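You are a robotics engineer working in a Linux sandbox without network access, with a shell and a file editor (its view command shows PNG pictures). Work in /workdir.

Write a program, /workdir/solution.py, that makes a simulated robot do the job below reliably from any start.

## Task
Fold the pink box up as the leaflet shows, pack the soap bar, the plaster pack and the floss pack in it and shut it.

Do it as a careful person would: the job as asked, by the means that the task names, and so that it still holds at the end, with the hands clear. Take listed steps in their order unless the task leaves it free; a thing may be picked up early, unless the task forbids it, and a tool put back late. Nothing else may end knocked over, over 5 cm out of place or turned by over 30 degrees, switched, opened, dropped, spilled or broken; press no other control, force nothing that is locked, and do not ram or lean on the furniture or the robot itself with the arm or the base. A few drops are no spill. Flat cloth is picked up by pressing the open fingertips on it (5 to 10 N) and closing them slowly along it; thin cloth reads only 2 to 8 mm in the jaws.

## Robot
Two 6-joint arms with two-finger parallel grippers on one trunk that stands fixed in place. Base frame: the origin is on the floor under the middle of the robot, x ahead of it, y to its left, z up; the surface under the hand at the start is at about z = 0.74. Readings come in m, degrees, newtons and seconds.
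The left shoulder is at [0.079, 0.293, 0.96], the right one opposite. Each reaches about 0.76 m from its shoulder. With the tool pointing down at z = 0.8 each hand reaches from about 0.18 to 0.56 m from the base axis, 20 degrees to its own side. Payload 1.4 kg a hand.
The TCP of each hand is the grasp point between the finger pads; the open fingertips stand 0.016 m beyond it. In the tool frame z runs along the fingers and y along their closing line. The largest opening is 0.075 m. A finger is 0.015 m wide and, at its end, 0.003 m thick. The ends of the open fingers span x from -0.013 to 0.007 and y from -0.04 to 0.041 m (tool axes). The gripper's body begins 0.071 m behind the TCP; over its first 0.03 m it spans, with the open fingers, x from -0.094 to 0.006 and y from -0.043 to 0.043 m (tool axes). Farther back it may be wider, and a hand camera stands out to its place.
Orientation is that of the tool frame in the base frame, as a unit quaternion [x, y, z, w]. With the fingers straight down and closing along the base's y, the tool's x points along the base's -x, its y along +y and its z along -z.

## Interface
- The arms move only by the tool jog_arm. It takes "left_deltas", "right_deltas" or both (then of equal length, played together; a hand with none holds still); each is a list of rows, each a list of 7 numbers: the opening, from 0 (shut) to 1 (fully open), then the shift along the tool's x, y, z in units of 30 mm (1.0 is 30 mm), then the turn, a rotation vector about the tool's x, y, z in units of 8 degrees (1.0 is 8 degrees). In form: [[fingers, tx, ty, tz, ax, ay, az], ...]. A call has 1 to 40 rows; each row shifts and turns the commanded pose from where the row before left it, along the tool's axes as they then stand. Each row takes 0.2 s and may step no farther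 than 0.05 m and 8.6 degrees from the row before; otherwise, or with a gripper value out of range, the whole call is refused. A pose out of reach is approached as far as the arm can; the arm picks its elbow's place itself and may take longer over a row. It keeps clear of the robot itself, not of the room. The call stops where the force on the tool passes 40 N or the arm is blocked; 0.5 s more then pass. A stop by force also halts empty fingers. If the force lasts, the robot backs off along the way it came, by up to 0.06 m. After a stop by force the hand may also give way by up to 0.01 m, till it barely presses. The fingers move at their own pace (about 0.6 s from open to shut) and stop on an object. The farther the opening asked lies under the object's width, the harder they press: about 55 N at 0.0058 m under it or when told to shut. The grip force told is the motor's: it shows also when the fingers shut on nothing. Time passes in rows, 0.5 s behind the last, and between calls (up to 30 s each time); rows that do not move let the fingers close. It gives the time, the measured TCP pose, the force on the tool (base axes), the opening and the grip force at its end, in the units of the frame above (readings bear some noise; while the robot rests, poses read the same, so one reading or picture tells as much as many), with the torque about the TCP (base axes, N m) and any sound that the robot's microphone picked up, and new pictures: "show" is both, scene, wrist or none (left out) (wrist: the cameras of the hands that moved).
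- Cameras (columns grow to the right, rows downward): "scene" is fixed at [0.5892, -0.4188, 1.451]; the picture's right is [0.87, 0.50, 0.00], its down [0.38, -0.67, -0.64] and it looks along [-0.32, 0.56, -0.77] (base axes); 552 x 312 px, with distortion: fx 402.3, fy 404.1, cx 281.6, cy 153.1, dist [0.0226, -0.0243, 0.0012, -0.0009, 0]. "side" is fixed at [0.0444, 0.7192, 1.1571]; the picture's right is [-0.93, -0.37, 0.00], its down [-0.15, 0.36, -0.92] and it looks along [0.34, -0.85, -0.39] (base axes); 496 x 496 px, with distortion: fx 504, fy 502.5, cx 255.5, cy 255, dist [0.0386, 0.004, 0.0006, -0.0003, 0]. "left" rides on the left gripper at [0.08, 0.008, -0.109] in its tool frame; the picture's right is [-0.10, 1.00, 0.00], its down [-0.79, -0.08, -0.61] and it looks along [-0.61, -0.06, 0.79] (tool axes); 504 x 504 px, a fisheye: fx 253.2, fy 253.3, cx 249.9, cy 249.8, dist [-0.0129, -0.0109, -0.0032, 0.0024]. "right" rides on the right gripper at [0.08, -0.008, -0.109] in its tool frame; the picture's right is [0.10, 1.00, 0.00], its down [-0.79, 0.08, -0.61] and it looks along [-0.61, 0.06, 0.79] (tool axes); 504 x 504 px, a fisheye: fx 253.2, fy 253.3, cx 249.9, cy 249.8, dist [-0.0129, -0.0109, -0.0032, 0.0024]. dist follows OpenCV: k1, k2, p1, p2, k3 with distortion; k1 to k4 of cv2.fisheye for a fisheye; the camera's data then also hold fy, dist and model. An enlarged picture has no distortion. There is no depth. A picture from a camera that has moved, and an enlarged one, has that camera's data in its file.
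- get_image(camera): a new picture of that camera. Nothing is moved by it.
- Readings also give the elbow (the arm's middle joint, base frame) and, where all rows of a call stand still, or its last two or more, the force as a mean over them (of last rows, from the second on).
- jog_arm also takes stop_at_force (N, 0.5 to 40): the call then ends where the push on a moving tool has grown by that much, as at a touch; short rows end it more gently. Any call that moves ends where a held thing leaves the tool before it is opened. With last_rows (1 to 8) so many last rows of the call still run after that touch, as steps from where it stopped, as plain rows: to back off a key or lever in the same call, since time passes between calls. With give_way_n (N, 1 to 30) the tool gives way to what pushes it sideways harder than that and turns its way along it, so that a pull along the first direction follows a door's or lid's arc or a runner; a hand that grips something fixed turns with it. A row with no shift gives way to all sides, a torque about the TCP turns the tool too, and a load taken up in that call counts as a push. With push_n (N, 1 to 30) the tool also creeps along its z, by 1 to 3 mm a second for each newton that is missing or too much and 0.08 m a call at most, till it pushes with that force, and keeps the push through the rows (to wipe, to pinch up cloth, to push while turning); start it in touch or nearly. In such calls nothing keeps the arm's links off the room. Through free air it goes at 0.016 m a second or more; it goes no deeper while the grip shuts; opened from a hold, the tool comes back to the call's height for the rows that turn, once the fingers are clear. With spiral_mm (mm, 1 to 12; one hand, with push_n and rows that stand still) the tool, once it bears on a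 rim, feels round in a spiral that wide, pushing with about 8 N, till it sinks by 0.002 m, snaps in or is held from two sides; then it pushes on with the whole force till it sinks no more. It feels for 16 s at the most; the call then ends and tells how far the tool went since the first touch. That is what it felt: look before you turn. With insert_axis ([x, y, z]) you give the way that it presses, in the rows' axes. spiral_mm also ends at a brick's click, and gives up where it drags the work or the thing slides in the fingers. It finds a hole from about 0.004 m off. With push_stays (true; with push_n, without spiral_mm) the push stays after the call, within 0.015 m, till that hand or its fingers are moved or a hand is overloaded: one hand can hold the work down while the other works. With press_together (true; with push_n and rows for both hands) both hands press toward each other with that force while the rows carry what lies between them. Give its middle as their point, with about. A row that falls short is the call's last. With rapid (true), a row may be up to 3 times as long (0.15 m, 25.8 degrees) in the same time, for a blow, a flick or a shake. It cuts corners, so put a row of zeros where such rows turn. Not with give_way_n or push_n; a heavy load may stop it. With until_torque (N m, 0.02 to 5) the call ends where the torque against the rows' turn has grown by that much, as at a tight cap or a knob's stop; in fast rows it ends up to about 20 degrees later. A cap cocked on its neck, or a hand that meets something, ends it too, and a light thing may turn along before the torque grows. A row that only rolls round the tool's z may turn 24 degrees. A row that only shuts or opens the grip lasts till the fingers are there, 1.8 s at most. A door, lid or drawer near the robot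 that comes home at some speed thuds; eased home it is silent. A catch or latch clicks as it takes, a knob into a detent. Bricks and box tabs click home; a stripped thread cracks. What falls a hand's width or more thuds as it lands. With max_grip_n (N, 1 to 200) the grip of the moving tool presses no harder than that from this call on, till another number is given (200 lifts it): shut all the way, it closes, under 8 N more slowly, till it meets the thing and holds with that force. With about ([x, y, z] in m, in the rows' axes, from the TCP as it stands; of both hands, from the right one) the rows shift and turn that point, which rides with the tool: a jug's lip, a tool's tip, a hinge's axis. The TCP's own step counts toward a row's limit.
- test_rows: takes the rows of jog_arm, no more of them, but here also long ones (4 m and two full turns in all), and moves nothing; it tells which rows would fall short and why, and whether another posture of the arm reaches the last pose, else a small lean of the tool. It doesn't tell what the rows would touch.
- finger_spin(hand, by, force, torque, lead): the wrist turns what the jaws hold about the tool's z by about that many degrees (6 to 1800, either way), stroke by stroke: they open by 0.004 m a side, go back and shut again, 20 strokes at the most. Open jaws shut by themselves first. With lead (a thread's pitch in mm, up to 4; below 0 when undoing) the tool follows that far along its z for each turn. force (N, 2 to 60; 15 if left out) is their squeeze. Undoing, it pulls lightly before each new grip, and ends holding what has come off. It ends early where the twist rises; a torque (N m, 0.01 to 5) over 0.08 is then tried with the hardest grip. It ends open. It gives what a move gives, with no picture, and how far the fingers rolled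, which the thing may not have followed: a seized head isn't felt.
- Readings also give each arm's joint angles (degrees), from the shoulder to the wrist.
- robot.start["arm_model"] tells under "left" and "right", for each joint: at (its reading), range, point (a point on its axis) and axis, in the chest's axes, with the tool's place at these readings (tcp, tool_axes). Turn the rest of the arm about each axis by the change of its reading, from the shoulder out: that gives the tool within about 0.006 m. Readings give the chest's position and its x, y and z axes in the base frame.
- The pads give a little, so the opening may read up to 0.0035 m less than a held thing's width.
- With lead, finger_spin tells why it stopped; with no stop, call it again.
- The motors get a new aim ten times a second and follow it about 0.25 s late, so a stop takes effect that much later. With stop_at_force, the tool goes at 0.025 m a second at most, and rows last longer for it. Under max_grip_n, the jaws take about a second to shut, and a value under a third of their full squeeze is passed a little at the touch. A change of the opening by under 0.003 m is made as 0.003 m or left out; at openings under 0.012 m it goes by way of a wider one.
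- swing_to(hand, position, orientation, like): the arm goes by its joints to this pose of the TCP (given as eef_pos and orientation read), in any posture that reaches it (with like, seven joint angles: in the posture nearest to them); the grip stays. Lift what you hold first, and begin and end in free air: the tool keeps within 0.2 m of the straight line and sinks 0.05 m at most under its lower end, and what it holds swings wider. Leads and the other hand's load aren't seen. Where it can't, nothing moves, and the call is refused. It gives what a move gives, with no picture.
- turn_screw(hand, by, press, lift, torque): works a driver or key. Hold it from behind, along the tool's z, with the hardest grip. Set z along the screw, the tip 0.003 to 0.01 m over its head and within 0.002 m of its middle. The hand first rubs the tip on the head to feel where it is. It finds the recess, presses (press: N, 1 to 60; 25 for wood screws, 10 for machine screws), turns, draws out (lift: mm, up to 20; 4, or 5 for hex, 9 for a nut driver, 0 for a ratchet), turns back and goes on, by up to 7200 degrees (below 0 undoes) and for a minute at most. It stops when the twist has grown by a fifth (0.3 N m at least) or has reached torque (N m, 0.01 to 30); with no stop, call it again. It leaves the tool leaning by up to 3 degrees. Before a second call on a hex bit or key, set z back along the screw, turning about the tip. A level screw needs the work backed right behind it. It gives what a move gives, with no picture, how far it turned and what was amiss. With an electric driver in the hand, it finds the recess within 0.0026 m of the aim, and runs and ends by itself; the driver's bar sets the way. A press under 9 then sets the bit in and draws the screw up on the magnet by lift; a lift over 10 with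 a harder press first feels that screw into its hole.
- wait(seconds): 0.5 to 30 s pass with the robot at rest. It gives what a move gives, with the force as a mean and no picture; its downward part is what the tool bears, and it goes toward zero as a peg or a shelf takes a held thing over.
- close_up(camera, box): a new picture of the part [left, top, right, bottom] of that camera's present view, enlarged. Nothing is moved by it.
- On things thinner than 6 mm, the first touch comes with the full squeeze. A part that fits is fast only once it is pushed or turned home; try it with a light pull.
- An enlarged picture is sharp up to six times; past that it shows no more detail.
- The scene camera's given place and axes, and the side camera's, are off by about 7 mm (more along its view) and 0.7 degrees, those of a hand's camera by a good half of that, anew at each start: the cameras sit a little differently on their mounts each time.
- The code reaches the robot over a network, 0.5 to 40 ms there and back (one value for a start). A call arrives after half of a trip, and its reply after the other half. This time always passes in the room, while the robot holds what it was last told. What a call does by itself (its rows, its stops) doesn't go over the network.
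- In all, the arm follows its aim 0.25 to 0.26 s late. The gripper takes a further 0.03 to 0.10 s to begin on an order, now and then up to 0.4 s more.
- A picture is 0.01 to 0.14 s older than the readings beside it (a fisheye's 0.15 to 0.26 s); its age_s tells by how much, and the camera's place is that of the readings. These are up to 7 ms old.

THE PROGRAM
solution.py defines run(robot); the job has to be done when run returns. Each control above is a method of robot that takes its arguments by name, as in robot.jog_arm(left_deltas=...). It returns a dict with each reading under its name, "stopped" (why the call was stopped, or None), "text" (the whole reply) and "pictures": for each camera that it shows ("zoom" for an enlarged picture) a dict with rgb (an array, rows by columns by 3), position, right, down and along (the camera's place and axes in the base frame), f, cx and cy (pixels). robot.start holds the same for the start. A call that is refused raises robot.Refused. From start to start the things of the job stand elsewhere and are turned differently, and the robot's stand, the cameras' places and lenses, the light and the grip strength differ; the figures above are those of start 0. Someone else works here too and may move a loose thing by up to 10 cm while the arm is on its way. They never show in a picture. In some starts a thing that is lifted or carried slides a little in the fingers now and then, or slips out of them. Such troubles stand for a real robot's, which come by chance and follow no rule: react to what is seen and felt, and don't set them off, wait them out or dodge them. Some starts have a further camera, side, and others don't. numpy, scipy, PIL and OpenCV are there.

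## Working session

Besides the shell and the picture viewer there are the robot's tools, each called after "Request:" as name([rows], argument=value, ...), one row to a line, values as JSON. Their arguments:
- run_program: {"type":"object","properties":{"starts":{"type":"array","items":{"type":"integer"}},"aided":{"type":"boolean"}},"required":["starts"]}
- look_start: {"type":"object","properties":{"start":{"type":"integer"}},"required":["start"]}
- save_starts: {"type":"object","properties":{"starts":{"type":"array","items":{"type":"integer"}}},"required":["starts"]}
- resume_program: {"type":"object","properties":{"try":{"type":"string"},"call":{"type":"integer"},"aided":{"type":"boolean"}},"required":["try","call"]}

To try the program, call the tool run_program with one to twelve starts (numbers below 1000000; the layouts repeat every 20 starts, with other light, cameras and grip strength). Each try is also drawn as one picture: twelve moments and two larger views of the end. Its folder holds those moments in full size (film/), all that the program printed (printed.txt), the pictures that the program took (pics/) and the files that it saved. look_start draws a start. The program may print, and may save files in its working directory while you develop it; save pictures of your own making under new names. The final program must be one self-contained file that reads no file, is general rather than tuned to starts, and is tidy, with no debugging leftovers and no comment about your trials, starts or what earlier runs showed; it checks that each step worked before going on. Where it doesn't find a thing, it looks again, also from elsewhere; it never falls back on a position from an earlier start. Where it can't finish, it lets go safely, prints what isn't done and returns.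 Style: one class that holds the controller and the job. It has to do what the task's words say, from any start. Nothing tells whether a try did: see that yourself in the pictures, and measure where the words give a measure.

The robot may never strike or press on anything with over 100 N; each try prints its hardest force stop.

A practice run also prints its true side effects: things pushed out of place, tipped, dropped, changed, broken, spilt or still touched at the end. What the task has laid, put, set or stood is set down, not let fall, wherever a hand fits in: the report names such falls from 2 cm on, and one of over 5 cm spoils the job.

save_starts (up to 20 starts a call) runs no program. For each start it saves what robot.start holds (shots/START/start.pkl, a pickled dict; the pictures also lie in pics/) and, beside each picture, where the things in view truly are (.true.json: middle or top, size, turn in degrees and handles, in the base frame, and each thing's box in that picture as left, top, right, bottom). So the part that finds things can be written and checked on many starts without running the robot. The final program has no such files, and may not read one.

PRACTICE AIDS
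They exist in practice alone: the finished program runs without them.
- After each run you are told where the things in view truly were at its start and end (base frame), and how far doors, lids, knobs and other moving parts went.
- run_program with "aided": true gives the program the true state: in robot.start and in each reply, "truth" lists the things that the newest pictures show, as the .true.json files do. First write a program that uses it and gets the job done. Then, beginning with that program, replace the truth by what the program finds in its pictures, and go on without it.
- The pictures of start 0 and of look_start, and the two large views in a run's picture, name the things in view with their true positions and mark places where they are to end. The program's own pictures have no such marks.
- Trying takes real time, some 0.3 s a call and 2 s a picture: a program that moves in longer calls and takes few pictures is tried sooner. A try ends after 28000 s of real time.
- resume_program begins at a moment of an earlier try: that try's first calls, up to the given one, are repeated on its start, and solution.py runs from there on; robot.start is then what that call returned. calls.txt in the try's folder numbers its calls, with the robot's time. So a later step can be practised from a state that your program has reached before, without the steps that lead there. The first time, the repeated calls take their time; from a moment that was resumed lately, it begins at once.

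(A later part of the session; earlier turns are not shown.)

```bash
cd /workdir && ls runs | tail -30 && ls runs/091_start185 runs/091_start186 && cat runs/091_start185/printed.txt | head -40 && cat runs/091_start186/printed.txt | head -40
```

```text
089_start160
089_start161
089_start162
089_start163
089_start164
089_start165
089_start166
089_start167
089_start168
089_start173
090_start169
090_start170
090_start171
090_start172
090_start174
090_start175
090_start176
090_start177
090_start178
090_start179
091_start180
091_start181
091_start182
091_start183
091_start184
091_start185
091_start186
091_start187
091_start188
091_start193
runs/091_start185:
calls.txt
film
film.png
pics
printed.txt
solution.py

runs/091_start186:
calls.txt
film
film.png
pics
printed.txt
solution.py
Mishap: the near wing is not between the fingers.
Mishap: the far wing is not between the fingers.
Mishap: the far wing is not between the fingers.
Mishap: the flap is not between the fingers.
Mishap: the box is not where it was.
Mishap: the box is not where it was.
Mishap: the box is not where it was.
Mishap: the box is not in sight.
Mishap: the box is not in sight.
Mishap: the box is not in sight.
Mishap: the box is not in sight.
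Not done: shut the lid.
Mishap: the near wing is not between the fingers.
Mishap: the far wing is not between the fingers.
Mishap: the far wing is not between the fingers.
Mishap: the flap is not between the fingers.
Mishap: the box is not where it was.
Mishap: the box is not in sight.
Mishap: the box is not in sight.
Mishap: the box is not in sight.
Mishap: the box is not in sight.
Not done: shut the lid.
```

```bash
cd /workdir && cat src/40_lid.py
```

```text
    # ---------------------------------------------------------------- the lid

    def behind_lid(self, angle, radius, width=0, push=0.0):
        """Aim, clear of the robot, that sets the upper fingertip behind the lid at an angle and a radius about the back wall's crease."""
        c, s = polar(angle)
        point, force = np.array([0, 81.6 + radius * c + 3 * s, 1.5 + radius * s - 3 * c]), push * np.array([0, -s, 0.5 * c])
        aims = [self.aim(point + out * X, stance(0, 10, -68), width, -1, force) for out in range(0, 60, 8)]
        return next((aim for aim in aims if self.leeway(aim._replace(width=OPENING), ROBOT_PLATE) > 3), aims[-1])

    def raise_back(self):
        """Tip the box so that a finger fits under the lid, then hold the box down and stand the back wall up with that finger."""
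        lifter, holder = self.hand_at(1), self.hand_at(-1)
        self.make_room("lid", 1)
        self.bring_within_reach()
        self.park(lifter)
        point, axes = self.side_grip(1, -1, 36, 34, 29)

        def tipped(degrees):
            tilt, edge = turn(X, degrees), -83 * Y
            return self.aim(edge + tilt @ (point - edge), tilt @ axes)

        self.grip_wall(holder, point, axes, 40)
        self.travel(lifter, self.behind_lid(13, 280))
        self.follow(holder, [tipped(degrees) for degrees in (7, 14, 20)])
        self.move(lifter, [self.behind_lid(17, 196)], 12)
        self.move(holder, [tipped(10), tipped(0), self.aim(point, axes, force=-15 * UP)], 8)
        self.move(lifter, [self.behind_lid(*place) for place in ((30, 194), (44, 185), (48, 125), (54, 90))], 12)
        self.follow(lifter, [self.behind_lid(angle, 90, 0, 2) for angle in (68, 84, 98, 106)])
        self.wait(5)
        self.move(lifter, [self.behind_lid(*place) for place in ((90, 90), (65, 90), (42, 95), (20, 280))], 15)
        self.expect("back wall", 42, 3)
        self.expect("lid", 12, 2)
        self.let_go(holder, 36, 70)
        self.find_box([["back wall"]])
        if self.angle("back wall") < 28:
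            raise Failed("the back wall does not stay up")

    def on_raised(self, bend, angles, width=0, lead=0):
        """Aim that holds a wing or the flap by its faces, with the back wall, the lid and that panel at these angles."""
        shape = self.state[:SHAPE].copy()
        shape[[FOLD["back wall"], FOLD["lid"], FOLD[bend.panel]]] = np.radians(angles)
        panel = np.linalg.inv(box_frame(shape)) @ panel_poses(shape)[0][bend.panel]
        axes = turn([*PANELS[bend.panel][2], 0], lead) @ turn(UP, bend.slant) @ stance(0, 0, -90) @ turn(UP, bend.twist)
        return self.aim(carry(panel, np.multiply(bend.point, MM)) / MM, panel[:3, :3] @ axes, width)

    def bend(self, hand, bend):
        """Take a wing or the flap of the raised lid by its faces, and turn it about its crease so far that this sets."""
        names = "back wall", "lid", bend.panel
        lead = max(bend.least - self.angle(bend.panel), 0)
        width = min(44 + 0.6 * lead, OPENING)
        self.travel(hand, drawn_back(self.on_raised(bend, list(map(self.angle, names)), width, lead), 45))
        self.fit_view(hand, self.view(hand))
        first = np.array(list(map(self.angle, names)))
        ready = self.on_raised(bend, first, width, lead)
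        self.move(hand, [drawn_back(ready, 30), ready], 15)
        self.settle(hand, ready, 1.5 * MM)
        if self.jaws(hand, 0, 40) < 0.8:
            raise Failed(f"the {bend.panel} is not between the fingers")
        stroke = [self.on_raised(bend, angles) for angles in np.linspace(first + (0, 0, lead), bend.top, 8)]
        self.move(hand, stroke, 10)
        self.settle(hand, stroke[-1], 0)
        self.wait(3)
        if self.width(hand) < 0.8 or gap(self.tool(hand), stroke[-1].pose)[1] > 8:
            raise Failed(f"the {bend.panel} has not been taken all the way")
        self.move(hand, [self.on_raised(bend, angles) for angles in np.linspace(bend.top, bend.rest, 4)], 10)
        self.let_go(hand, 36, 50)
        for name, degrees in zip(names, bend.rest):
            self.expect(name, degrees, 3)
        self.unsettle(1, 1)
        self.fit_view(hand, self.view(hand))

    def fold_lid(self):
        """Crease the wings and the flap while the other hand holds the base down."""
        bender, holder = self.hand_at(1), self.hand_at(-1)
        self.keep_site()
        self.park(bender)
        self.press_on(-1, 25, -12, 18)
        while self.strokes:
            self.bend(bender, self.strokes[0])
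            self.strokes.pop(0)
        self.park(bender)
        self.ease(holder, 70)
        self.find_box([["near wing"], ["far wing"], ["flap"]])
        self.strokes = [bend for bend in BENDS if self.angle(bend.panel) < bend.rest[2] - 18]
        if self.strokes:
            raise Failed(f"the {self.strokes[0].panel} does not stay in")

    def over_lid(self, lid, push=0.0, width=60):
        """Aim that backs the back wall with one fingertip and holds the lid that far above level with the other."""
        c, s = polar(lid)
        lower = np.array([0, 84.6, 44])
        roll = lid + np.degrees(np.arcsin((3 + 6.5 * c - 3 * s) / width))
        return self.aim(lower, stance(0, 10, -roll), width, 1, -push * Y, 2.3 * np.array([0, -s, -c]))

    def on_flap(self, lid, flap, clear):
        """A point outside the flap, and the way into it there, with the lid that far above level."""
        c, s = polar(flap - lid)
        inward = np.array([0, s, -c])
        hinge = np.array([0, 81.6, 50.5]) + 152.9 * np.array([0, -1, 1]) * np.r_[0, polar(lid)]
        return hinge + 30 * np.array([0, -c, -s]) - (2.5 + clear) * inward, inward

    def hold_ridge(self, hand):
        """Lay the shut fingers across the front wall's ridge and press the box onto the table by it."""
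        axes = stance(0, 10, 62)
        self.travel(hand, self.aim((0, -105, 85), axes))
        self.look(hand)
        above = self.aim((0, -67, 61), axes)
        self.move(hand, [above])
        self.settle(hand, above, 1.5 * MM)
        self.move(hand, [self.aim((0, -66, 53), axes, force=-down * UP) for down in (2, 9)], 8)
        if self.fingertip(hand)[2] < 42:
            raise Failed("the hand has missed the front wall's ridge")

    def lower_lid(self, closer, tucker):
        """Bring the lid over with its wings inside the sides, while the other hand holds the box."""
        self.hold_ridge(tucker)
        self.travel(closer, self.behind_lid(20, 255, 26), 190)
        self.move(closer, [self.behind_lid(angle, radius, 26) for angle, radius in ((30, 150), (40, 90), (50, 70))], 15)
        self.follow(closer, [self.behind_lid(angle, 66, 26, 2.5) for angle in (65, 78, 90)])
        self.follow(closer, [self.over_lid(64, 1, 40)] + [self.over_lid(lid, 1) for lid in (60, 52, 45, 38, 31, 24)])
        self.move(closer, [self.over_lid(24, 0.5)], 6)
        self.ease(tucker, 5, 55)

    def tuck_flap(self, closer, tucker):
        """Fold the flap in past square while the lid comes down, so that it enters behind the inner wall."""
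        tuck = stance(0, 10, 35)
        self.move(tucker, [self.aim((0, -118, 105), tuck)])
        point, inward = self.on_flap(24, 60, 8)
        self.move(tucker, [self.aim(point, tuck)])
        backed, offset = self.fingertip(closer, 1)[1], np.zeros(3)
        for lid, flap, push in ((24, 70, 1), (23, 84, 2), (22, 98, 3), (21, 110, 3.5), (17, 109, 3.5), (13.5, 106, 3.5)):
            point, inward = self.on_flap(lid, flap, -0.8 * push)
            tucking = self.aim(point + offset, tuck, force=push * unit(inward + Y))
            self.move_both({tucker: [tucking], closer: [self.over_lid(lid, 0.4 * push)]}, 5)
            point[1] += self.fingertip(closer, 1)[1] - backed
            offset = np.clip(offset + 0.7 * (point - self.fingertip(tucker)), -15, 15)
        self.move_both({tucker: [self.aim(point + (0, -14, 2), tuck)], closer: [self.over_lid(9, 0)]}, 5)

    def press_home(self, closer, tucker):
        top = stance(0, 10, 30)
        self.move(tucker, [self.aim((0, -100, 100), top), self.aim((0, -43, 95), top)])
        self.move_both({tucker: [self.aim((0, -46, 70), top, force=-2 * UP), self.aim((0, -48, 52), top, force=-9 * UP)],
                        closer: [self.over_lid(6), self.over_lid(1)]}, 6)
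        self.wait(5)
        height = self.fingertip(tucker)[2]
        self.ease(closer, 60)
        self.ease(tucker, 50)
        if height > 56:
            raise Failed("the lid does not go down")

    def shut(self):
        closer, tucker = self.hand_at(1), self.hand_at(-1)
        self.keep_site()
        self.park(closer)
        self.lower_lid(closer, tucker)
        self.tuck_flap(closer, tucker)
        self.press_home(closer, tucker)
        self.park(closer)
        for name, degrees in (("back wall", 88), ("flap", 86), ("far wing", 91), ("near wing", 91)):
            self.expect(name, degrees, 3)
        self.travel(tucker, self.aim((-20, -90, 110), stance(0, 15, 20), OPENING))
        self.wait(3)
        self.inspect(tucker, "lid", 93)
        self.park(tucker)
        if self.angle("back wall") + self.angle("lid") < 172:
            raise Failed("the lid does not stay shut")
```

View /workdir/runs/091_start185/film.png

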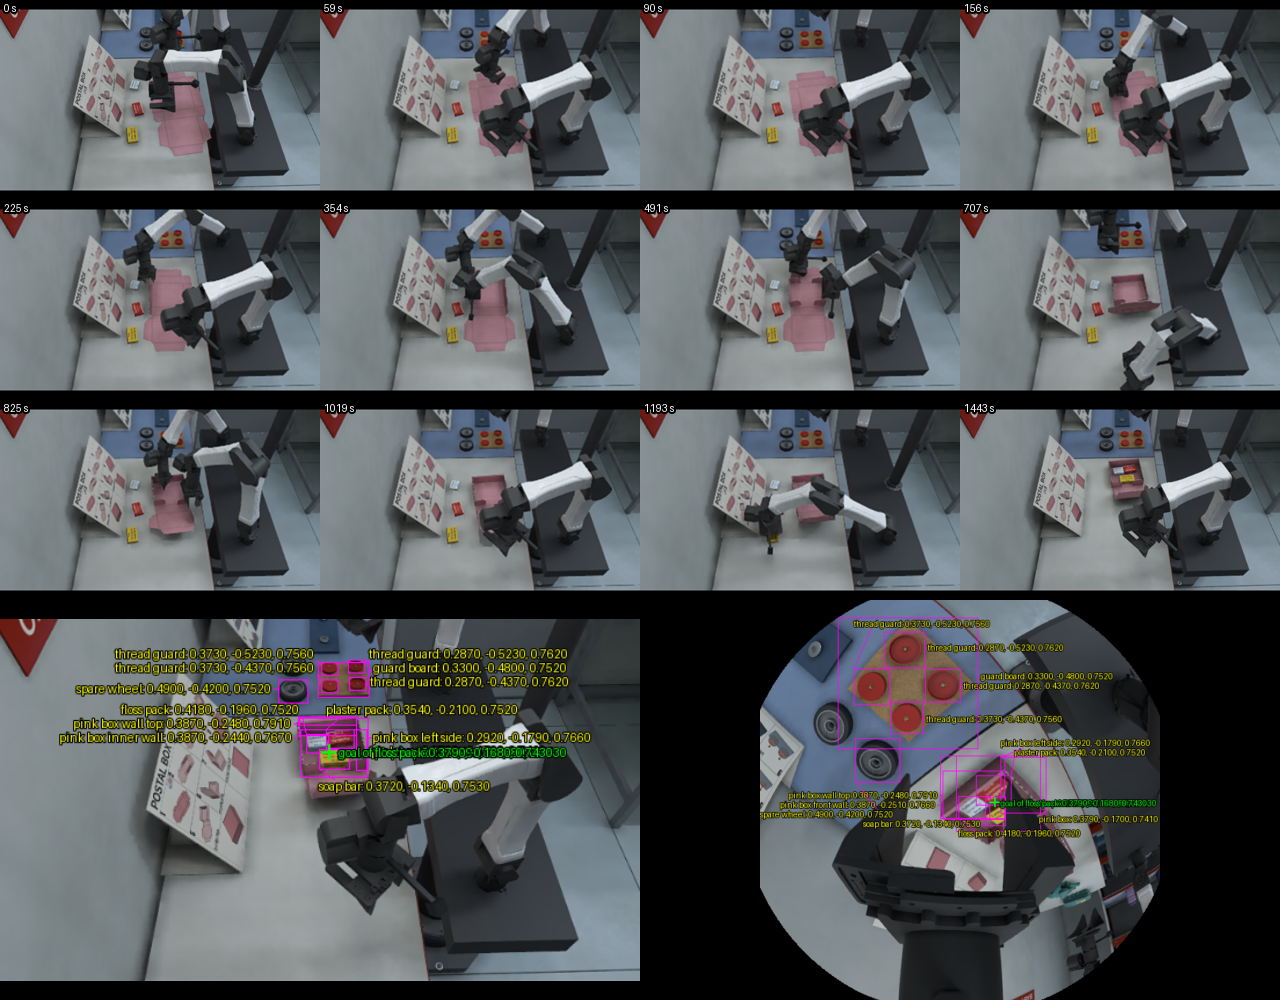

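```bash
cd /workdir && cat src/00_head.py src/10_arm.py
```

```text
"""Fold a roll-end postal box from its flat blank, pack three things in it and shut it.

Box frame: origin on the table under the middle of the base, y toward the lid, x toward the side that lies
farther from the robot. It is left-handed where the lid lies to the robot's right, so that the same moves
serve with the hands' parts swapped. Places in the box frame and openings are in mm, the room is in metres.
"""
import re
from collections import namedtuple
from contextlib import suppress
from itertools import product, takewhile

import cv2
import numpy as np
from scipy.ndimage import map_coordinates
from scipy.spatial.transform import Rotation

MM = 0.001
HANDS = ("left", "right")
JOINTS = [0, 1, 3, 4, 5, 6]
OPENING = 75
CARD = 3 * MM
X, Y, UP = np.eye(3)
SIDE, END = {1: "far", -1: "near"}, {1: "back", -1: "front"}
COMPLIANCE = 1.1 / np.array([80, 80, 80, 10, 10, 10])


def mirrored(points):
    return [(-x, y) for x, y in reversed(points)]


def symmetric(half):
    return half + mirrored(half)


def blank_panels():
    """Name: (parent, point on the crease, crease direction, outline), in mm on the flat blank."""
    side = [(86.5, -78.3), (135.4, -78.3), (135.4, 78.3), (86.5, 78.3)]
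    front_ear = [(89.5, -137.7), (123.2, -137.7), (133.4, -118), (133.4, -78.3), (89.5, -78.3)]
    back_ear = [(89.5, 78.3), (133.4, 78.3), (133.4, 113.7), (123, 133.7), (89.5, 133.7)]
    wing = [(82.2, 136), (92.6, 139.5), (105.3, 151.3), (114.3, 164.6), (122.8, 181.6), (122.8, 260), (82.2, 277.3)]
    inner = [(29.5, -184.2), (32.5, -187.2), (62.5, -187.2), (65.5, -184.2), (80.7, -184.2), (83.5, -137.3)]
    return {
        "base": (None, (0, 0), (1, 0), symmetric([(86.5, -81.6), (86.5, 81.6)])),
        "far side": ("base", (86.5, 0), (0, -1), side),
        "near side": ("base", (-86.5, 0), (0, 1), mirrored(side)),
        "far front ear": ("far side", (0, -78.3), (-1, 0), front_ear),
        "near front ear": ("near side", (0, -78.3), (-1, 0), mirrored(front_ear)),
        "far back ear": ("far side", (0, 78.3), (1, 0), back_ear),
        "near back ear": ("near side", (0, 78.3), (1, 0), mirrored(back_ear)),
        "front wall": ("base", (0, -81.6), (-1, 0), symmetric([(88, -130.6), (88, -81.6)])),
        "wall top": ("front wall", (0, -130.6), (-1, 0), symmetric([(83.5, -137.3), (83.5, -130.6)])),
        "inner wall": ("wall top", (0, -137.3), (-1, 0), symmetric(inner)),
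        "back wall": ("base", (0, 81.6), (1, 0), symmetric([(86.5, 81.6), (86.5, 130.7)])),
        "lid": ("back wall", (0, 130.7), (1, 0), symmetric([(82.2, 130.7), (82.2, 283.6)])),
        "far wing": ("lid", (82.2, 0), (0, -1), wing),
        "near wing": ("lid", (-82.2, 0), (0, 1), mirrored(wing)),
        "flap": ("lid", (0, 283.6), (1, 0), symmetric([(76.7, 283.6), (65.2, 324)])),
    }


PANELS = blank_panels()
CREASES = list(PANELS)[1:]

# Length, width and height of the things to pack, and their places in the box (mm).
GOODS = {"soap bar": (78, 50, 20), "plaster pack": (70, 46, 19), "floss pack": (56, 48, 18)}
SLOTS = {"soap bar": (0, 38), "plaster pack": (-33, -26), "floss pack": (40, -25)}
TABLE = 0.74
ALOFT = 220
TRIES = 5
ASIDES = (0, 20, -20, 40, -40, 60, -60)
TIP = np.array([2, 0, 15.5])
ROBOT_PLATE = np.array(list(product([0.15, 0.17], np.arange(-0.45, 0.45, 0.015), [0.8, 0.83, 0.853])))

# Where the box best stands for a stage of the work (m; y counts toward its lid), the rectangles that have to be free
# of things then, the points that have to be over the table and at least so far (m) from the robot, and by how much
# the lid is to be turned toward the robot where the box stands farther out (radians a metre).
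Stage = namedtuple("Stage", "x y footprint outposts swing", defaults=[0])
TRAY, FLAT_FRONT = [(-90, -90), (92, 325)], [(-90, -188), (92, 0)]
FLAT_SIDE, FLAT_WING = [(0, -138), (150, 134)], [(0, 136), (123, 277)]
NEAR_WALL, NEAR_EDGE = [((-95, -80), 0.2), ((-95, 80), 0.2)], [((-139, -55), 0.212), ((-139, 39), 0.212)]
STAGES = {
    "blank": Stage(0.39, -0.03, [TRAY, FLAT_FRONT, FLAT_WING, FLAT_SIDE], NEAR_WALL + NEAR_EDGE),
    "far side": Stage(0.365, -0.03, [TRAY, FLAT_FRONT, FLAT_WING, FLAT_SIDE], [((-75, -80), 0.22), ((-75, 80), 0.22)]),
    "near side": Stage(0.365, -0.03, [TRAY, FLAT_FRONT, FLAT_WING], NEAR_WALL + NEAR_EDGE),
    "front": Stage(0.365, -0.03, [TRAY, FLAT_FRONT, FLAT_WING], NEAR_WALL),
    "lid": Stage(0.36, -0.05, [TRAY, FLAT_WING, [(0, -90), (115, 250)]], NEAR_WALL + [((0, 0), 0.34), ((0, 300), 0.32)], 2.6),
}

# The point of the far side's edge that is pinched up (mm), and the degrees to which a side is pushed, at which it
# comes to rest, and the least that will do.
SIDE_EDGE = np.array([135.4, -55, 0])
SIDE_TOP, SIDE_REST, SIDE_LEAST = 143, 78, 74

# The strokes that crease the wings and the flap of the raised lid: the point that is gripped (mm), the hand's slant and twist there,
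# the panel's least angle that the arm can match, and the angles of back wall, lid and panel at the stroke's top and at rest.
Bend = namedtuple("Bend", "panel point slant twist least top rest")
BENDS = [
    Bend("near wing", (-104, 248, 0), 10, 180, 40, (38, 8, 118), (40, 14, 68)),
    Bend("near wing", (-104, 248, 0), 47, 180, 0, (36, -10, 157), (40, 4, 92)),
    Bend("far wing", (104, 248, 0), -5, 0, 0, (38, 2, 116), (40, 4, 67)),
    Bend("far wing", (104, 248, 0), -47, 0, 100, (38, 0, 157), (39, 2, 92)),
    Bend("flap", (0, 303, 0), 20, 0, 0, (28, 2, 108), (39, 2, 62)),
]

# Fingertip paths that fold the front: y and z (mm), the hand's lean and roll, its opening, and its push along y and z (N).
HOOK = [(-165, 28, 0, 40, 0, 0.7, 0.7), (-156, 49, 0, 20, 0, 1.5, 0.5), (-137, 66, 0, -5, 0, 2.5, -0.5), (-119, 68, 0, -28, 0, 3.5, -2),
        (-103, 61, 0, -28, 0, 3.5, -2.5), (-97, 57, 0, -25, 0, 3, -3)]
RAISE = [(-150, 5, 0, 55, 75, 0, 0), (-128, 6, 0, 55, 75, 0.5, 1), (-119, 18, 0, 56, 75, 1.5, 2.5), (-111, 27, 0, 58, 75, 2, 2),
         (-101, 33, 0, 58, 75, 3, 1.5), (-90, 37, 0, 58, 75, 3.5, 0), (-81, 37, 0, 58, 75, 4, -1.5)]
PRESS = [(-83, 35, 0, 52, 56, 3.5, -2), (-83, 35, 0, 40, 50, 2.5, -3), (-83, 35, 0, 28, 45, 1.5, -5), (-83, 35, 0, 20, 42, 1, -6),
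         (-83, 34, 0, 11, 40, 0.5, -7)]
SQUEEZE = [(-83, 27, -6, 0, 31, 1, -5), (-83, 26, -16, 1, 24, 1, -3), (-83, 24, -24, 1, 15, 0, -3)]

# Places in the estimator's state: the box, its creases, then the errors of each arm and fixed camera.
BOX, HANDED = slice(0, 4), 4
FOLD = {name: 5 + i for i, name in enumerate(CREASES)}
SHAPE = 5 + len(CREASES)
ARM_PRIOR = {
    "zero": [0.015, 0.015, 0.015, 0.02, 0.02, 0.05],
    "gain": [0.01] * 6,
    "sag": [0.0, 0.0015, 0.0015, 0.008, 0.01, 0.0],
    "play": [0.002, 0.001, 0.001, 0.002, 0.002, 0.003],
    "local": [0.002, 0.002, 0.003, 0.004, 0.004, 0.004],
    "foot": [0.002] * 3 + [0.004] * 3,
    "mount": [0.003] * 3 + [0.005] * 3,
}
ARM_SIZE = 6 * len(ARM_PRIOR)
ARM = {hand: {kind: slice(SHAPE + i * ARM_SIZE + 6 * j, SHAPE + i * ARM_SIZE + 6 * j + 6)
              for j, kind in enumerate(ARM_PRIOR)} for i, hand in enumerate(HANDS)}
FIXED = {name: slice(SHAPE + 2 * ARM_SIZE + 6 * i, SHAPE + 2 * ARM_SIZE + 6 * i + 6)
         for i, name in enumerate(("scene", "side"))}
STATES = SHAPE + 2 * ARM_SIZE + 12


# A true tool pose, an opening, and the (force, point) pairs that the hand is to press with there.
Aim = namedtuple("Aim", "pose width pushes")

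# A picture and the true pose of its camera.
View = namedtuple("View", "picture camera")


class Failed(Exception):
    """A step of the job could not be done."""


def unit(v):
    return np.asarray(v, float) / np.linalg.norm(v)


def skew(v):
    return np.array([[0, -v[2], v[1]], [v[2], 0, -v[0]], [-v[1], v[0], 0]])


def exp_turn(vector):
    """Rotation matrix of a rotation vector in radians."""
    return cv2.Rodrigues(np.asarray(vector, float))[0]


def log_turn(matrix):
    return Rotation.from_matrix(matrix).as_rotvec()


def turn(axis, degrees):
    return exp_turn(unit(axis) * np.radians(degrees))


def frame(position, rotation):
    pose = np.eye(4)
    pose[:3, :3], pose[:3, 3] = rotation, position
    return pose


def nudge(six):
    return frame(six[:3], exp_turn(six[3:]))


def carry(pose, points):
    return np.asarray(points, float) @ pose[:3, :3].T + pose[:3, 3]


def between(a, b, share):
    rotation = a[:3, :3] @ exp_turn(share * log_turn(a[:3, :3].T @ b[:3, :3]))
    return frame(a[:3, 3] + share * (b[:3, 3] - a[:3, 3]), rotation)


def gap(a, b):
    """Distance and angle between two poses."""
    return np.linalg.norm(a[:3, 3] - b[:3, 3]), np.degrees(np.linalg.norm(log_turn(a[:3, :3].T @ b[:3, :3])))


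def stance(yaw, lean, roll=0):
    """Tool axes. At yaw 0 the jaws close along y, lean points the fingers toward x and roll toward y."""
    return turn(UP, yaw) @ turn(X, roll) @ turn(Y, -lean) @ np.diag([-1.0, 1.0, -1.0])


def drawn_back(aim, back, up=0):
    """The aim, drawn back along the fingers and lifted (mm), without its pushes."""
    return Aim(frame(up * MM * UP, np.eye(3)) @ aim.pose @ frame(-back * MM * UP, np.eye(3)), aim.width, ())


def outside(points, low, high):
    """How far the nearest of the points lies outside a block; below 0 if one lies in it."""
    return np.maximum(np.subtract(low, points), np.subtract(points, high)).max(-1).min()


def wrapped(angle, period=2 * np.pi):
    return (angle + period / 2) % period - period / 2


def polar(degrees):
    return np.cos(np.radians(degrees)), np.sin(np.radians(degrees))


def given_camera(picture):
    axes = np.array([picture["right"], picture["down"], picture["along"]]).T
    return frame(picture["position"], Rotation.from_matrix(axes).as_matrix())


def project(picture, camera, points):
    """Pixels of points, for the lens of this picture standing at this pose."""
    x, y, z = np.moveaxis((points - camera[:3, 3]) @ camera[:3, :3], -1, 0)
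    k = picture.get("dist")
    if picture.get("model") == "fisheye":
        radius = np.hypot(x, y) + 1e-12
        angle = np.arctan2(radius, z)
        scale = angle * np.polyval([k[3], k[2], k[1], k[0], 1], np.minimum(angle, 1.2) ** 2) / radius
        x, y = x * scale, y * scale
    else:
        x, y = x / np.maximum(z, MM), y / np.maximum(z, MM)
        if k is not None:
            r2 = np.minimum(x * x + y * y, 1.0)
            scale = np.polyval([k[4], k[1], k[0], 1], r2)
            x, y = (x * scale + 2 * k[2] * x * y + k[3] * (r2 + 2 * x * x),
                    y * scale + 2 * k[3] * x * y + k[2] * (r2 + 2 * y * y))
    return np.stack([picture["cx"] + picture["f"] * x, picture["cy"] + picture.get("fy", picture["f"]) * y], -1)


def sample(image, pixels):
    return map_coordinates(image, [pixels[..., 1], pixels[..., 0]], order=1, cval=np.nan)


def box_frame(shape):
    return frame(shape[:3], exp_turn(UP * shape[3]) @ np.diag([np.sign(shape[HANDED]), 1, 1]))


def panel_poses(shape):
    """Pose of each panel (mapping flat-blank points to the room) and each crease's point and axis."""
    poses = {"base": box_frame(shape) @ frame(UP * CARD / 2, np.eye(3))}
    axes = {}
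    for name in CREASES:
        parent, point, direction, _ = PANELS[name]
        point, direction = np.array([*point, 0]) * MM, np.array([*direction, 0.0])
        rotation = exp_turn(direction * shape[FOLD[name]])
        poses[name] = poses[parent] @ frame(point - rotation @ point, rotation)
        axes[name] = carry(poses[parent], point), poses[parent][:3, :3] @ direction * np.sign(shape[HANDED])
    return poses, axes


def crease_of(name):
    """A point on a panel's crease and the way out from it to the panel's edge, on the flat blank."""
    _, point, direction, _ = PANELS[name]
    return np.array([*point, 0.0]), np.cross(UP, [*direction, 0.0])


def outline(name):
    return np.array(PANELS[name][3], float) * MM


def on_panel(name, points, margin=0.0):
    """Whether flat-blank points lie on the panel's convex hull, widened by the margin."""
    corners = cv2.convexHull(outline(name).astype(np.float32))[:, 0].astype(float)
    along = np.roll(corners, -1, 0) - corners
    outward = np.c_[along[:, 1], -along[:, 0]] / np.linalg.norm(along, axis=1)[:, None]
    return (points[..., :2] @ outward.T - (corners * outward).sum(1) < margin).all(-1)


def rim_samples(name):
    """Points along a panel's outline, their outward normals, and the panel (or "") creased on there."""
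    corners = outline(name)
    relatives = [other for other in PANELS if PANELS[other][0] == name or other == PANELS[name][0]]
    points, normals = [], []
    for a, b in zip(corners, np.roll(corners, -1, 0)):
        length = np.linalg.norm(b - a)
        if length > 10 * MM:
            count = max(1, round(length / (5 * MM) - 1))
            along = (b - a) / length
            for distance in 2.5 * MM + (np.arange(count) + 0.5) / count * (length - 5 * MM):
                points.append([*(a + along * distance), 0])
                normals.append([along[1], -along[0], 0])
    points, normals = np.array(points), np.array(normals)
    joined = np.full(len(points), "", object)
    for other in relatives:
        joined[on_panel(other, points + 0.5 * MM * normals)] = other
    return points, normals, joined


def overhead(view, middle, cells, step):
    """The view as seen from straight above, on a square grid of a level plane; rows go along x. Black where unseen."""
    offsets = np.arange(-cells, cells + 1) * step
    points = np.stack(np.meshgrid(offsets, offsets, [0.0], indexing="ij"), -1)[:, :, 0] + middle
    pixels = project(view.picture, view.camera, points).astype(np.float32)
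    return cv2.remap(view.picture["rgb"], pixels[..., 0], pixels[..., 1], cv2.INTER_LINEAR).astype(np.float32)


def shadow(view, faces, middle, cells, step):
    """The cells of such a grid that the faces (polygons in the room) hide from the view."""
    eye, hidden = view.camera[:3, 3], np.zeros((2 * cells + 1,) * 2, np.uint8)
    for face in faces:
        reach = 1 / np.maximum((eye[2] - face[:, 2:]) / (eye[2] - middle[2]), 0.25)
        corners = (eye + (face - eye) * reach - middle)[:, 1::-1] / step + cells
        cv2.fillPoly(hidden, [np.round(corners * 16).astype(np.int32)], 1, shift=4)
    return hidden


def balanced(rgb):
    """Colours as shares of those of the pale table nearby."""
    light = rgb.mean(-1)
    pale = (np.ptp(rgb, axis=-1) < 0.2 * light) & (light > 0.55 * np.percentile(light, 90))
    if pale.sum() < 50:
        return rgb / 180
    typical = np.median(rgb[pale], axis=0)
    pale &= np.ptp(rgb / typical, axis=-1) < 0.07 * light / typical.mean()
    small = cv2.resize(np.dstack([rgb, np.ones_like(light)]) * pale[..., None], (24, 24), interpolation=cv2.INTER_AREA)
    near = cv2.resize(cv2.GaussianBlur(small, (0, 0), 1.2), light.shape[::-1]) + 0.01 * np.r_[typical, 1]
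    return (rgb * near[..., 3:] / near[..., :3]).astype(np.float32)


def disc(radius):
    return cv2.getStructuringElement(cv2.MORPH_ELLIPSE, (2 * round(radius) + 1,) * 2)


def likeness(name, rgb, step):
    """Two layers of an overhead picture: how much it looks like the named thing, and like what that stands on."""
< truncated lines 334-479 >
...    """Degrees left to the nearest joint limit. The arm is unsteady when stretched, so the elbow has to stay bent that much."""
        if joints is None:
            return -90.0
        low, high = np.array(self.model[hand]["range"], float)[JOINTS].T
        low[2] = max(low[2], bent)
        return min((np.degrees(joints) - low).min(), (high - np.degrees(joints)).min())

    def error_factors(self, hand, joints):
        """What each kind of joint error is multiplied by in this posture."""
        tool, points, axes = self.forward(hand, joints)
        masses = [(1.4, points[1:3].mean(0)), (1.0, points[2:4].mean(0)), (0.45, points[4]), (0.4, points[5]),
                  (0.7, carry(tool, [-0.04, 0, -0.1]))]
        torque = np.array([sum(mass * 9.81 * np.cross(UP, centre - points[j]) @ axes[j]
                               for mass, centre in masses[max(j - 1, 0):]) for j in range(6)])
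        middle = np.radians([35, 35, 90, 35, 90, 0])
        return {"zero": np.ones(6), "gain": joints - middle, "sag": torque - [0, 10, 5, 0, 0, 0],
                "play": self.slack[hand], "local": np.ones(6)}

    def true_tool(self, hand, joints, about=None):
        """Where the tool truly is at these joint readings.

        With about (a point in the tool frame) also the derivative of its shift and turn by the state.
        """
        places, factors = ARM[hand], self.error_factors(hand, joints)
        tool, points, axes = self.forward(hand, joints + sum(self.state[places[k]] * f for k, f in factors.items()))
        foot = frame(points[0], np.eye(3))
        tool = foot @ nudge(self.state[places["foot"]]) @ np.linalg.inv(foot) @ tool
        if about is None:
            return tool
        point = carry(tool, about)
        by_joint = np.vstack([np.cross(axes, point - points).T, axes.T])
        derivative = np.zeros((6, STATES))
        for kind, factor in factors.items():
            derivative[:, places[kind]] = by_joint * factor
        derivative[:, places["foot"]] = np.block([[np.eye(3), -skew(point - points[0])], [np.zeros((3, 3)), np.eye(3)]])
        return tool, derivative

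    def tool(self, hand):
        return self.true_tool(hand, self.joints[hand])

    def as_read(self, hand, pose, seed):
        """The reading, and its joint angles, at which the tool truly stands at this pose."""
        aim, joints = pose, seed
        for _ in range(2):
            joints = self.inverse(hand, aim, joints)
            if joints is None:
                return aim, None
            aim = pose @ np.linalg.inv(self.true_tool(hand, joints)) @ self.forward(hand, joints)[0]
        return aim, self.inverse(hand, aim, joints)

    def travelled(self, hand, joints):
        """Note a change of posture: the gears' play goes to one side, and local errors are forgotten."""
        change = joints - self.joints[hand]
        self.joints[hand] = joints
        self.slack[hand] = np.clip(self.slack[hand] - change / 0.005, -1, 1)
        place, keep = ARM[hand]["local"], np.exp(-np.linalg.norm(change) / 1.0)
        self.state[place] *= keep
        self.covariance[place] *= keep
        self.covariance[:, place] *= keep
        self.covariance[place, place] += np.diag((1 - keep ** 2) * np.square(ARM_PRIOR["local"]))

    def reach(self, hand, pose, bent=30):
        """Joint angles for a true pose, whatever the arm's present posture; None where there are none."""
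        foot = self.forward(hand, self.joints[hand])[1][0]
        bearing = np.arctan2(pose[1, 3] - foot[1], pose[0, 3] - foot[0])
        twist = wrapped(bearing - np.arctan2(-pose[1, 0], -pose[0, 0]))
        side = 1 if hand == "right" else -1
        joints = self.as_read(hand, pose, [side * bearing, 0.6, 1.6, 0.6, 1.6, side * twist])[1]
        return joints if self.joint_room(hand, joints, bent) > 2 else None

    def leaning(self, hand, pose):
        """The pose, leaned away from the arm's foot by as little as brings it within reach, and twisted if that won't do."""
        across = np.cross(pose[:3, 3] - self.forward(hand, self.joints[hand])[1][0], UP)
        for twist, lean in product((0, 15, -15), (0, 5, 10, 15, 20, 25, 30, 40, 50, -10, -20)):
            leaned = frame(pose[:3, 3], turn(across, lean) @ turn(UP, twist) @ pose[:3, :3])
            if self.reach(hand, leaned) is not None:
                return leaned
        raise Failed(f"the {hand} arm cannot reach {np.round(pose[:3, 3], 3).tolist()}")

    def adapted(self, hand, aim):
        """The aim, leaned if the arm cannot get there from its present posture."""
        joints = self.as_read(hand, aim.pose, self.joints[hand])[1]
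        return aim if self.joint_room(hand, joints, 20) > 1 else aim._replace(pose=self.leaning(hand, aim.pose))

    # ---------------------------------------------------------------- motion

    def take_reading(self, reply):
        self.reading = reply
        self.clicks += reply.get("heard", "").count("click")
        for hand in HANDS:
            joints = self.inverse(hand, self.read_pose(hand), self.read_joints(hand))
            self.travelled(hand, self.read_joints(hand) if joints is None else joints)
        if reply.get("stopped"):
            self.command = {hand: self.read_pose(hand) for hand in HANDS}
            self.adrift |= set(HANDS)

    def wait(self, seconds):
        self.take_reading(self.robot.wait(seconds=seconds))

    def jog(self, steps, **options):
        """Command each hand's list of (pose as read, opening), one a row. Returns whether all rows ran."""
        for first in range(0, len(next(iter(steps.values()))), 40):
            rows, poses = {hand: [] for hand in steps}, {hand: [self.command[hand]] for hand in steps}
            for hand in steps:
                for pose, width in steps[hand][first:first + 40]:
                    step = np.linalg.inv(poses[hand][-1]) @ pose
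                    shift, twist = step[:3, 3], log_turn(step[:3, :3])
                    rows[hand].append([float(v) for v in (width / OPENING, *(shift / 0.03), *(np.degrees(twist) / 8))])
                    poses[hand].append(poses[hand][-1] @ nudge(np.r_[shift, twist]))
            reply = self.robot.jog_arm(**{hand + "_deltas": rows[hand] for hand in steps}, **options)
            short = re.search(r"out of reach.*?row (\d+)", reply["text"])
            for hand in steps:
                done = int(short[1]) - 1 if short else len(rows[hand])
                self.command[hand], self.opening[hand] = poses[hand][done], rows[hand][min(done, len(rows[hand]) - 1)][0] * OPENING
            self.take_reading(reply)
            if reply["stopped"] or short:
                self.adrift |= set(steps)
                return False
        return True

    def swing(self, hand, pose):
        """Go by the joints to a true pose in free air; this also makes the commanded pose known again after a stop."""
        pose, joints = self.as_read(hand, pose, self.reach(hand, pose))
        reply = self.robot.swing_to(hand=hand, position=pose[:3, 3].tolist(), like=np.insert(np.degrees(joints), 2, 0).tolist(),
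                                    orientation=Rotation.from_matrix(pose[:3, :3]).as_quat().tolist())
        self.command[hand] = pose
        self.adrift.discard(hand)
        self.take_reading(reply)

    def pressing(self, hand, joints, pushes):
        """The pose to command so that the soft joints, held at these angles, give these pushes."""
        _, points, axes = self.forward(hand, joints)
        torque = sum(np.cross(axes, point - points) @ force for force, point in pushes)
        return self.forward(hand, joints + torque * COMPLIANCE)[0]

    def command_for(self, hand, aim):
        """The command under which the soft joints come to rest at the aim, pressing as it asks."""
        pose, joints = self.as_read(hand, aim.pose, self.joints[hand])
        if self.joint_room(hand, joints, 20) < 0.5:
            raise Failed(f"the {hand} arm cannot reach {np.round(aim.pose[:3, 3], 3).tolist()}")
        self.travelled(hand, joints)
        return self.pressing(hand, joints, aim.pushes) if aim.pushes else pose

    def move_both(self, plans, pace):
        """Take the hands through their aims together, along straight lines, by at most pace (mm) a row."""
        steps = {hand: [(self.command[hand], self.opening[hand])] for hand in plans}
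        for aims in zip(*plans.values()):
            legs = {hand: (*steps[hand][-1], self.command_for(hand, aim), aim.width) for hand, aim in zip(plans, aims)}
            gaps = np.array([gap(start, end) for start, _, end, _ in legs.values()])
            count = max(1, int(np.ceil((gaps / [pace * MM, 8]).max())))
            for hand, (start, first, end, last) in legs.items():
                steps[hand] += [(between(start, end, share), last if min(first, last) == 0 else first + share * (last - first))
                                for share in np.arange(1, count + 1) / count]
        return self.jog({hand: rows[1:] for hand, rows in steps.items()})

    def move(self, hand, aims, pace=30):
        return self.move_both({hand: aims}, pace)

    def insist(self, hand, aim):
        """Go to the aim, although card that gives way between the fingers stops the arm."""
        for _ in range(12):
            if self.move(hand, [aim], 5):
                return True
            if "held thing" not in self.reading["text"]:
                break
        return False

    def settle(self, hand, aim, within=0.7 * MM):
        """Work against the joints' friction until the tool rests at the aim."""
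        for _ in range(3):
            joints, (miss, tilt) = self.joints[hand], gap(aim.pose, self.tool(hand))
            wanted, commanded = self.as_read(hand, aim.pose, joints)[1], self.inverse(hand, self.command[hand], joints)
            if miss < within or wanted is None or commanded is None:
                return
            step = (wanted - joints) / max(1, miss / (6 * MM), tilt / 4)
            self.jog({hand: [(self.forward(hand, commanded + step)[0], self.opening[hand])]})

    def follow(self, hand, aims):
        """Go through the aims one by one, making up at each for what the load held the tool back at the last."""
        offset = np.zeros(3)
        for aim in aims:
            self.move(hand, [aim._replace(pose=frame(offset, np.eye(3)) @ aim.pose)], 6)
            offset = np.clip(offset + 0.7 * (aim.pose[:3, 3] - self.tool(hand)[:3, 3]), -15 * MM, 15 * MM)

    def jaws(self, hand, width, force=200):
        """Open or shut the fingers, squeezing with no more than the force. Returns the opening reached."""
        self.jog({hand: [(self.command[hand], min(width, OPENING))]}, max_grip_n=force)
        return self.width(hand)

    def width(self, hand):
        return self.reading[hand + "_width"] / MM

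    def raised(self, hand, pose, height, out=0.0, aside=0.0):
        rise = max(0.0, self.state[2] + height * MM - pose[2, 3])
        return self.leaning(hand, frame([out, aside if hand == "left" else -aside, rise], np.eye(3)) @ pose)

    def regain(self, hand, height):
        """Lift a hand after a stop, away from the robot's body or the other arm if need be, and make its command known again."""
        for out, aside in ((0, 0), (0.05, 0), (0.03, 0.06), (0.1, 0), (0.05, 0.15)):
            pose = self.raised(hand, self.tool(hand), height, out, aside)
            if self.move(hand, [Aim(pose, self.opening[hand], ())], 45):
                break
        self.swing(hand, pose)

    def travel(self, hand, aim, height=None):
        """Go up to the height (by default one that clears the box), across by the joints, and down to the aim."""
        height = height or (ALOFT if self.angle("back wall") > 10 else 120)
        if hand in self.adrift:
            self.regain(hand, height)
        start, end = self.raised(hand, self.tool(hand), height), self.raised(hand, aim.pose, height)
        first, last = self.reach(hand, start), self.reach(hand, end)
        count = max(1, int(np.ceil(np.abs(last - first).max() / 0.25)))
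        across = [self.true_tool(hand, first + (last - first) * k / count) for k in range(1, count + 1)]
        aims = [Aim(start, self.opening[hand], ())] + [Aim(pose, aim.width, ()) for pose in across] + [aim]
        if not self.move(hand, aims, 45) or gap(self.tool(hand), aim.pose)[0] > 25 * MM:
            self.adrift.add(hand)
            raise Failed(f"the {hand} hand has not got to where it was sent")

    def ease(self, hand, rise=0, back=0):
        """Stop pressing where the hand now is, then lift it and draw its fingers back along their length (mm)."""
        here = drawn_back(Aim(self.tool(hand), self.opening[hand], ()), 0, 0.15 * np.clip(self.reading[hand + "_force"][2], 0, 25))
        aims = [here] + [drawn_back(here, back, rise)] * bool(rise or back)
        self.move(hand, [self.adapted(hand, aim) for aim in aims], 20)

    def park(self, hand, height=None):
        side = 1 if hand == "left" else -1
        aside = side * np.clip(side * self.state[1] + 0.34, 0.39, 0.52)
        pose = frame([0.29, aside, self.state[2] + 0.24], stance(-side * 45, 5))
        if hand in self.adrift or gap(self.tool(hand), pose)[0] > 0.03:
            self.travel(hand, Aim(pose, self.opening[hand], ()), height)

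    def aim(self, point, axes, width=0, finger=0, force=None, other_force=None):
        """Aim that puts a fingertip (1 or -1; 0 for their middle) at a point of the box frame.

        That fingertip presses with the force, and the opposite one with the other force.
        """
        box, point = box_frame(self.state), np.array(point, float)
        tip = TIP + finger * width / 2 * Y
        pose = box @ frame((point - axes @ tip) * MM, axes) @ np.diag([1, np.sign(self.state[HANDED]), 1, 1])
        places = (force, point), (other_force, point - axes[:, 1] * finger * width)
        return Aim(pose, width, [(box[:3, :3] @ push, carry(box, at * MM)) for push, at in places if push is not None])

    def hand_at(self, end):
        """The hand on the side of the box's lid (1) or of its front (-1)."""
        return "left" if end * np.cos(self.state[3]) > 0 else "right"

    def within_reach(self, hand, aims, bent=30):
        return all(self.reach(hand, aim.pose, bent) is not None for aim in aims)

    def clear_of_robot(self, hand, aim, margin=3):
        """Whether the command for an aim that presses, which lies beyond the aim, keeps off the robot's plate."""
        joints = self.reach(hand, aim.pose)
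        return joints is not None and self.leeway(aim._replace(pose=self.pressing(hand, joints, aim.pushes)), ROBOT_PLATE) > margin

    def fingertip(self, hand, finger=0):
        """Where a fingertip is in the box frame."""
        tip = (TIP + np.sign(self.state[HANDED]) * finger * self.width(hand) / 2 * Y) * MM
        return carry(np.linalg.inv(box_frame(self.state)) @ self.tool(hand), tip) / MM
```

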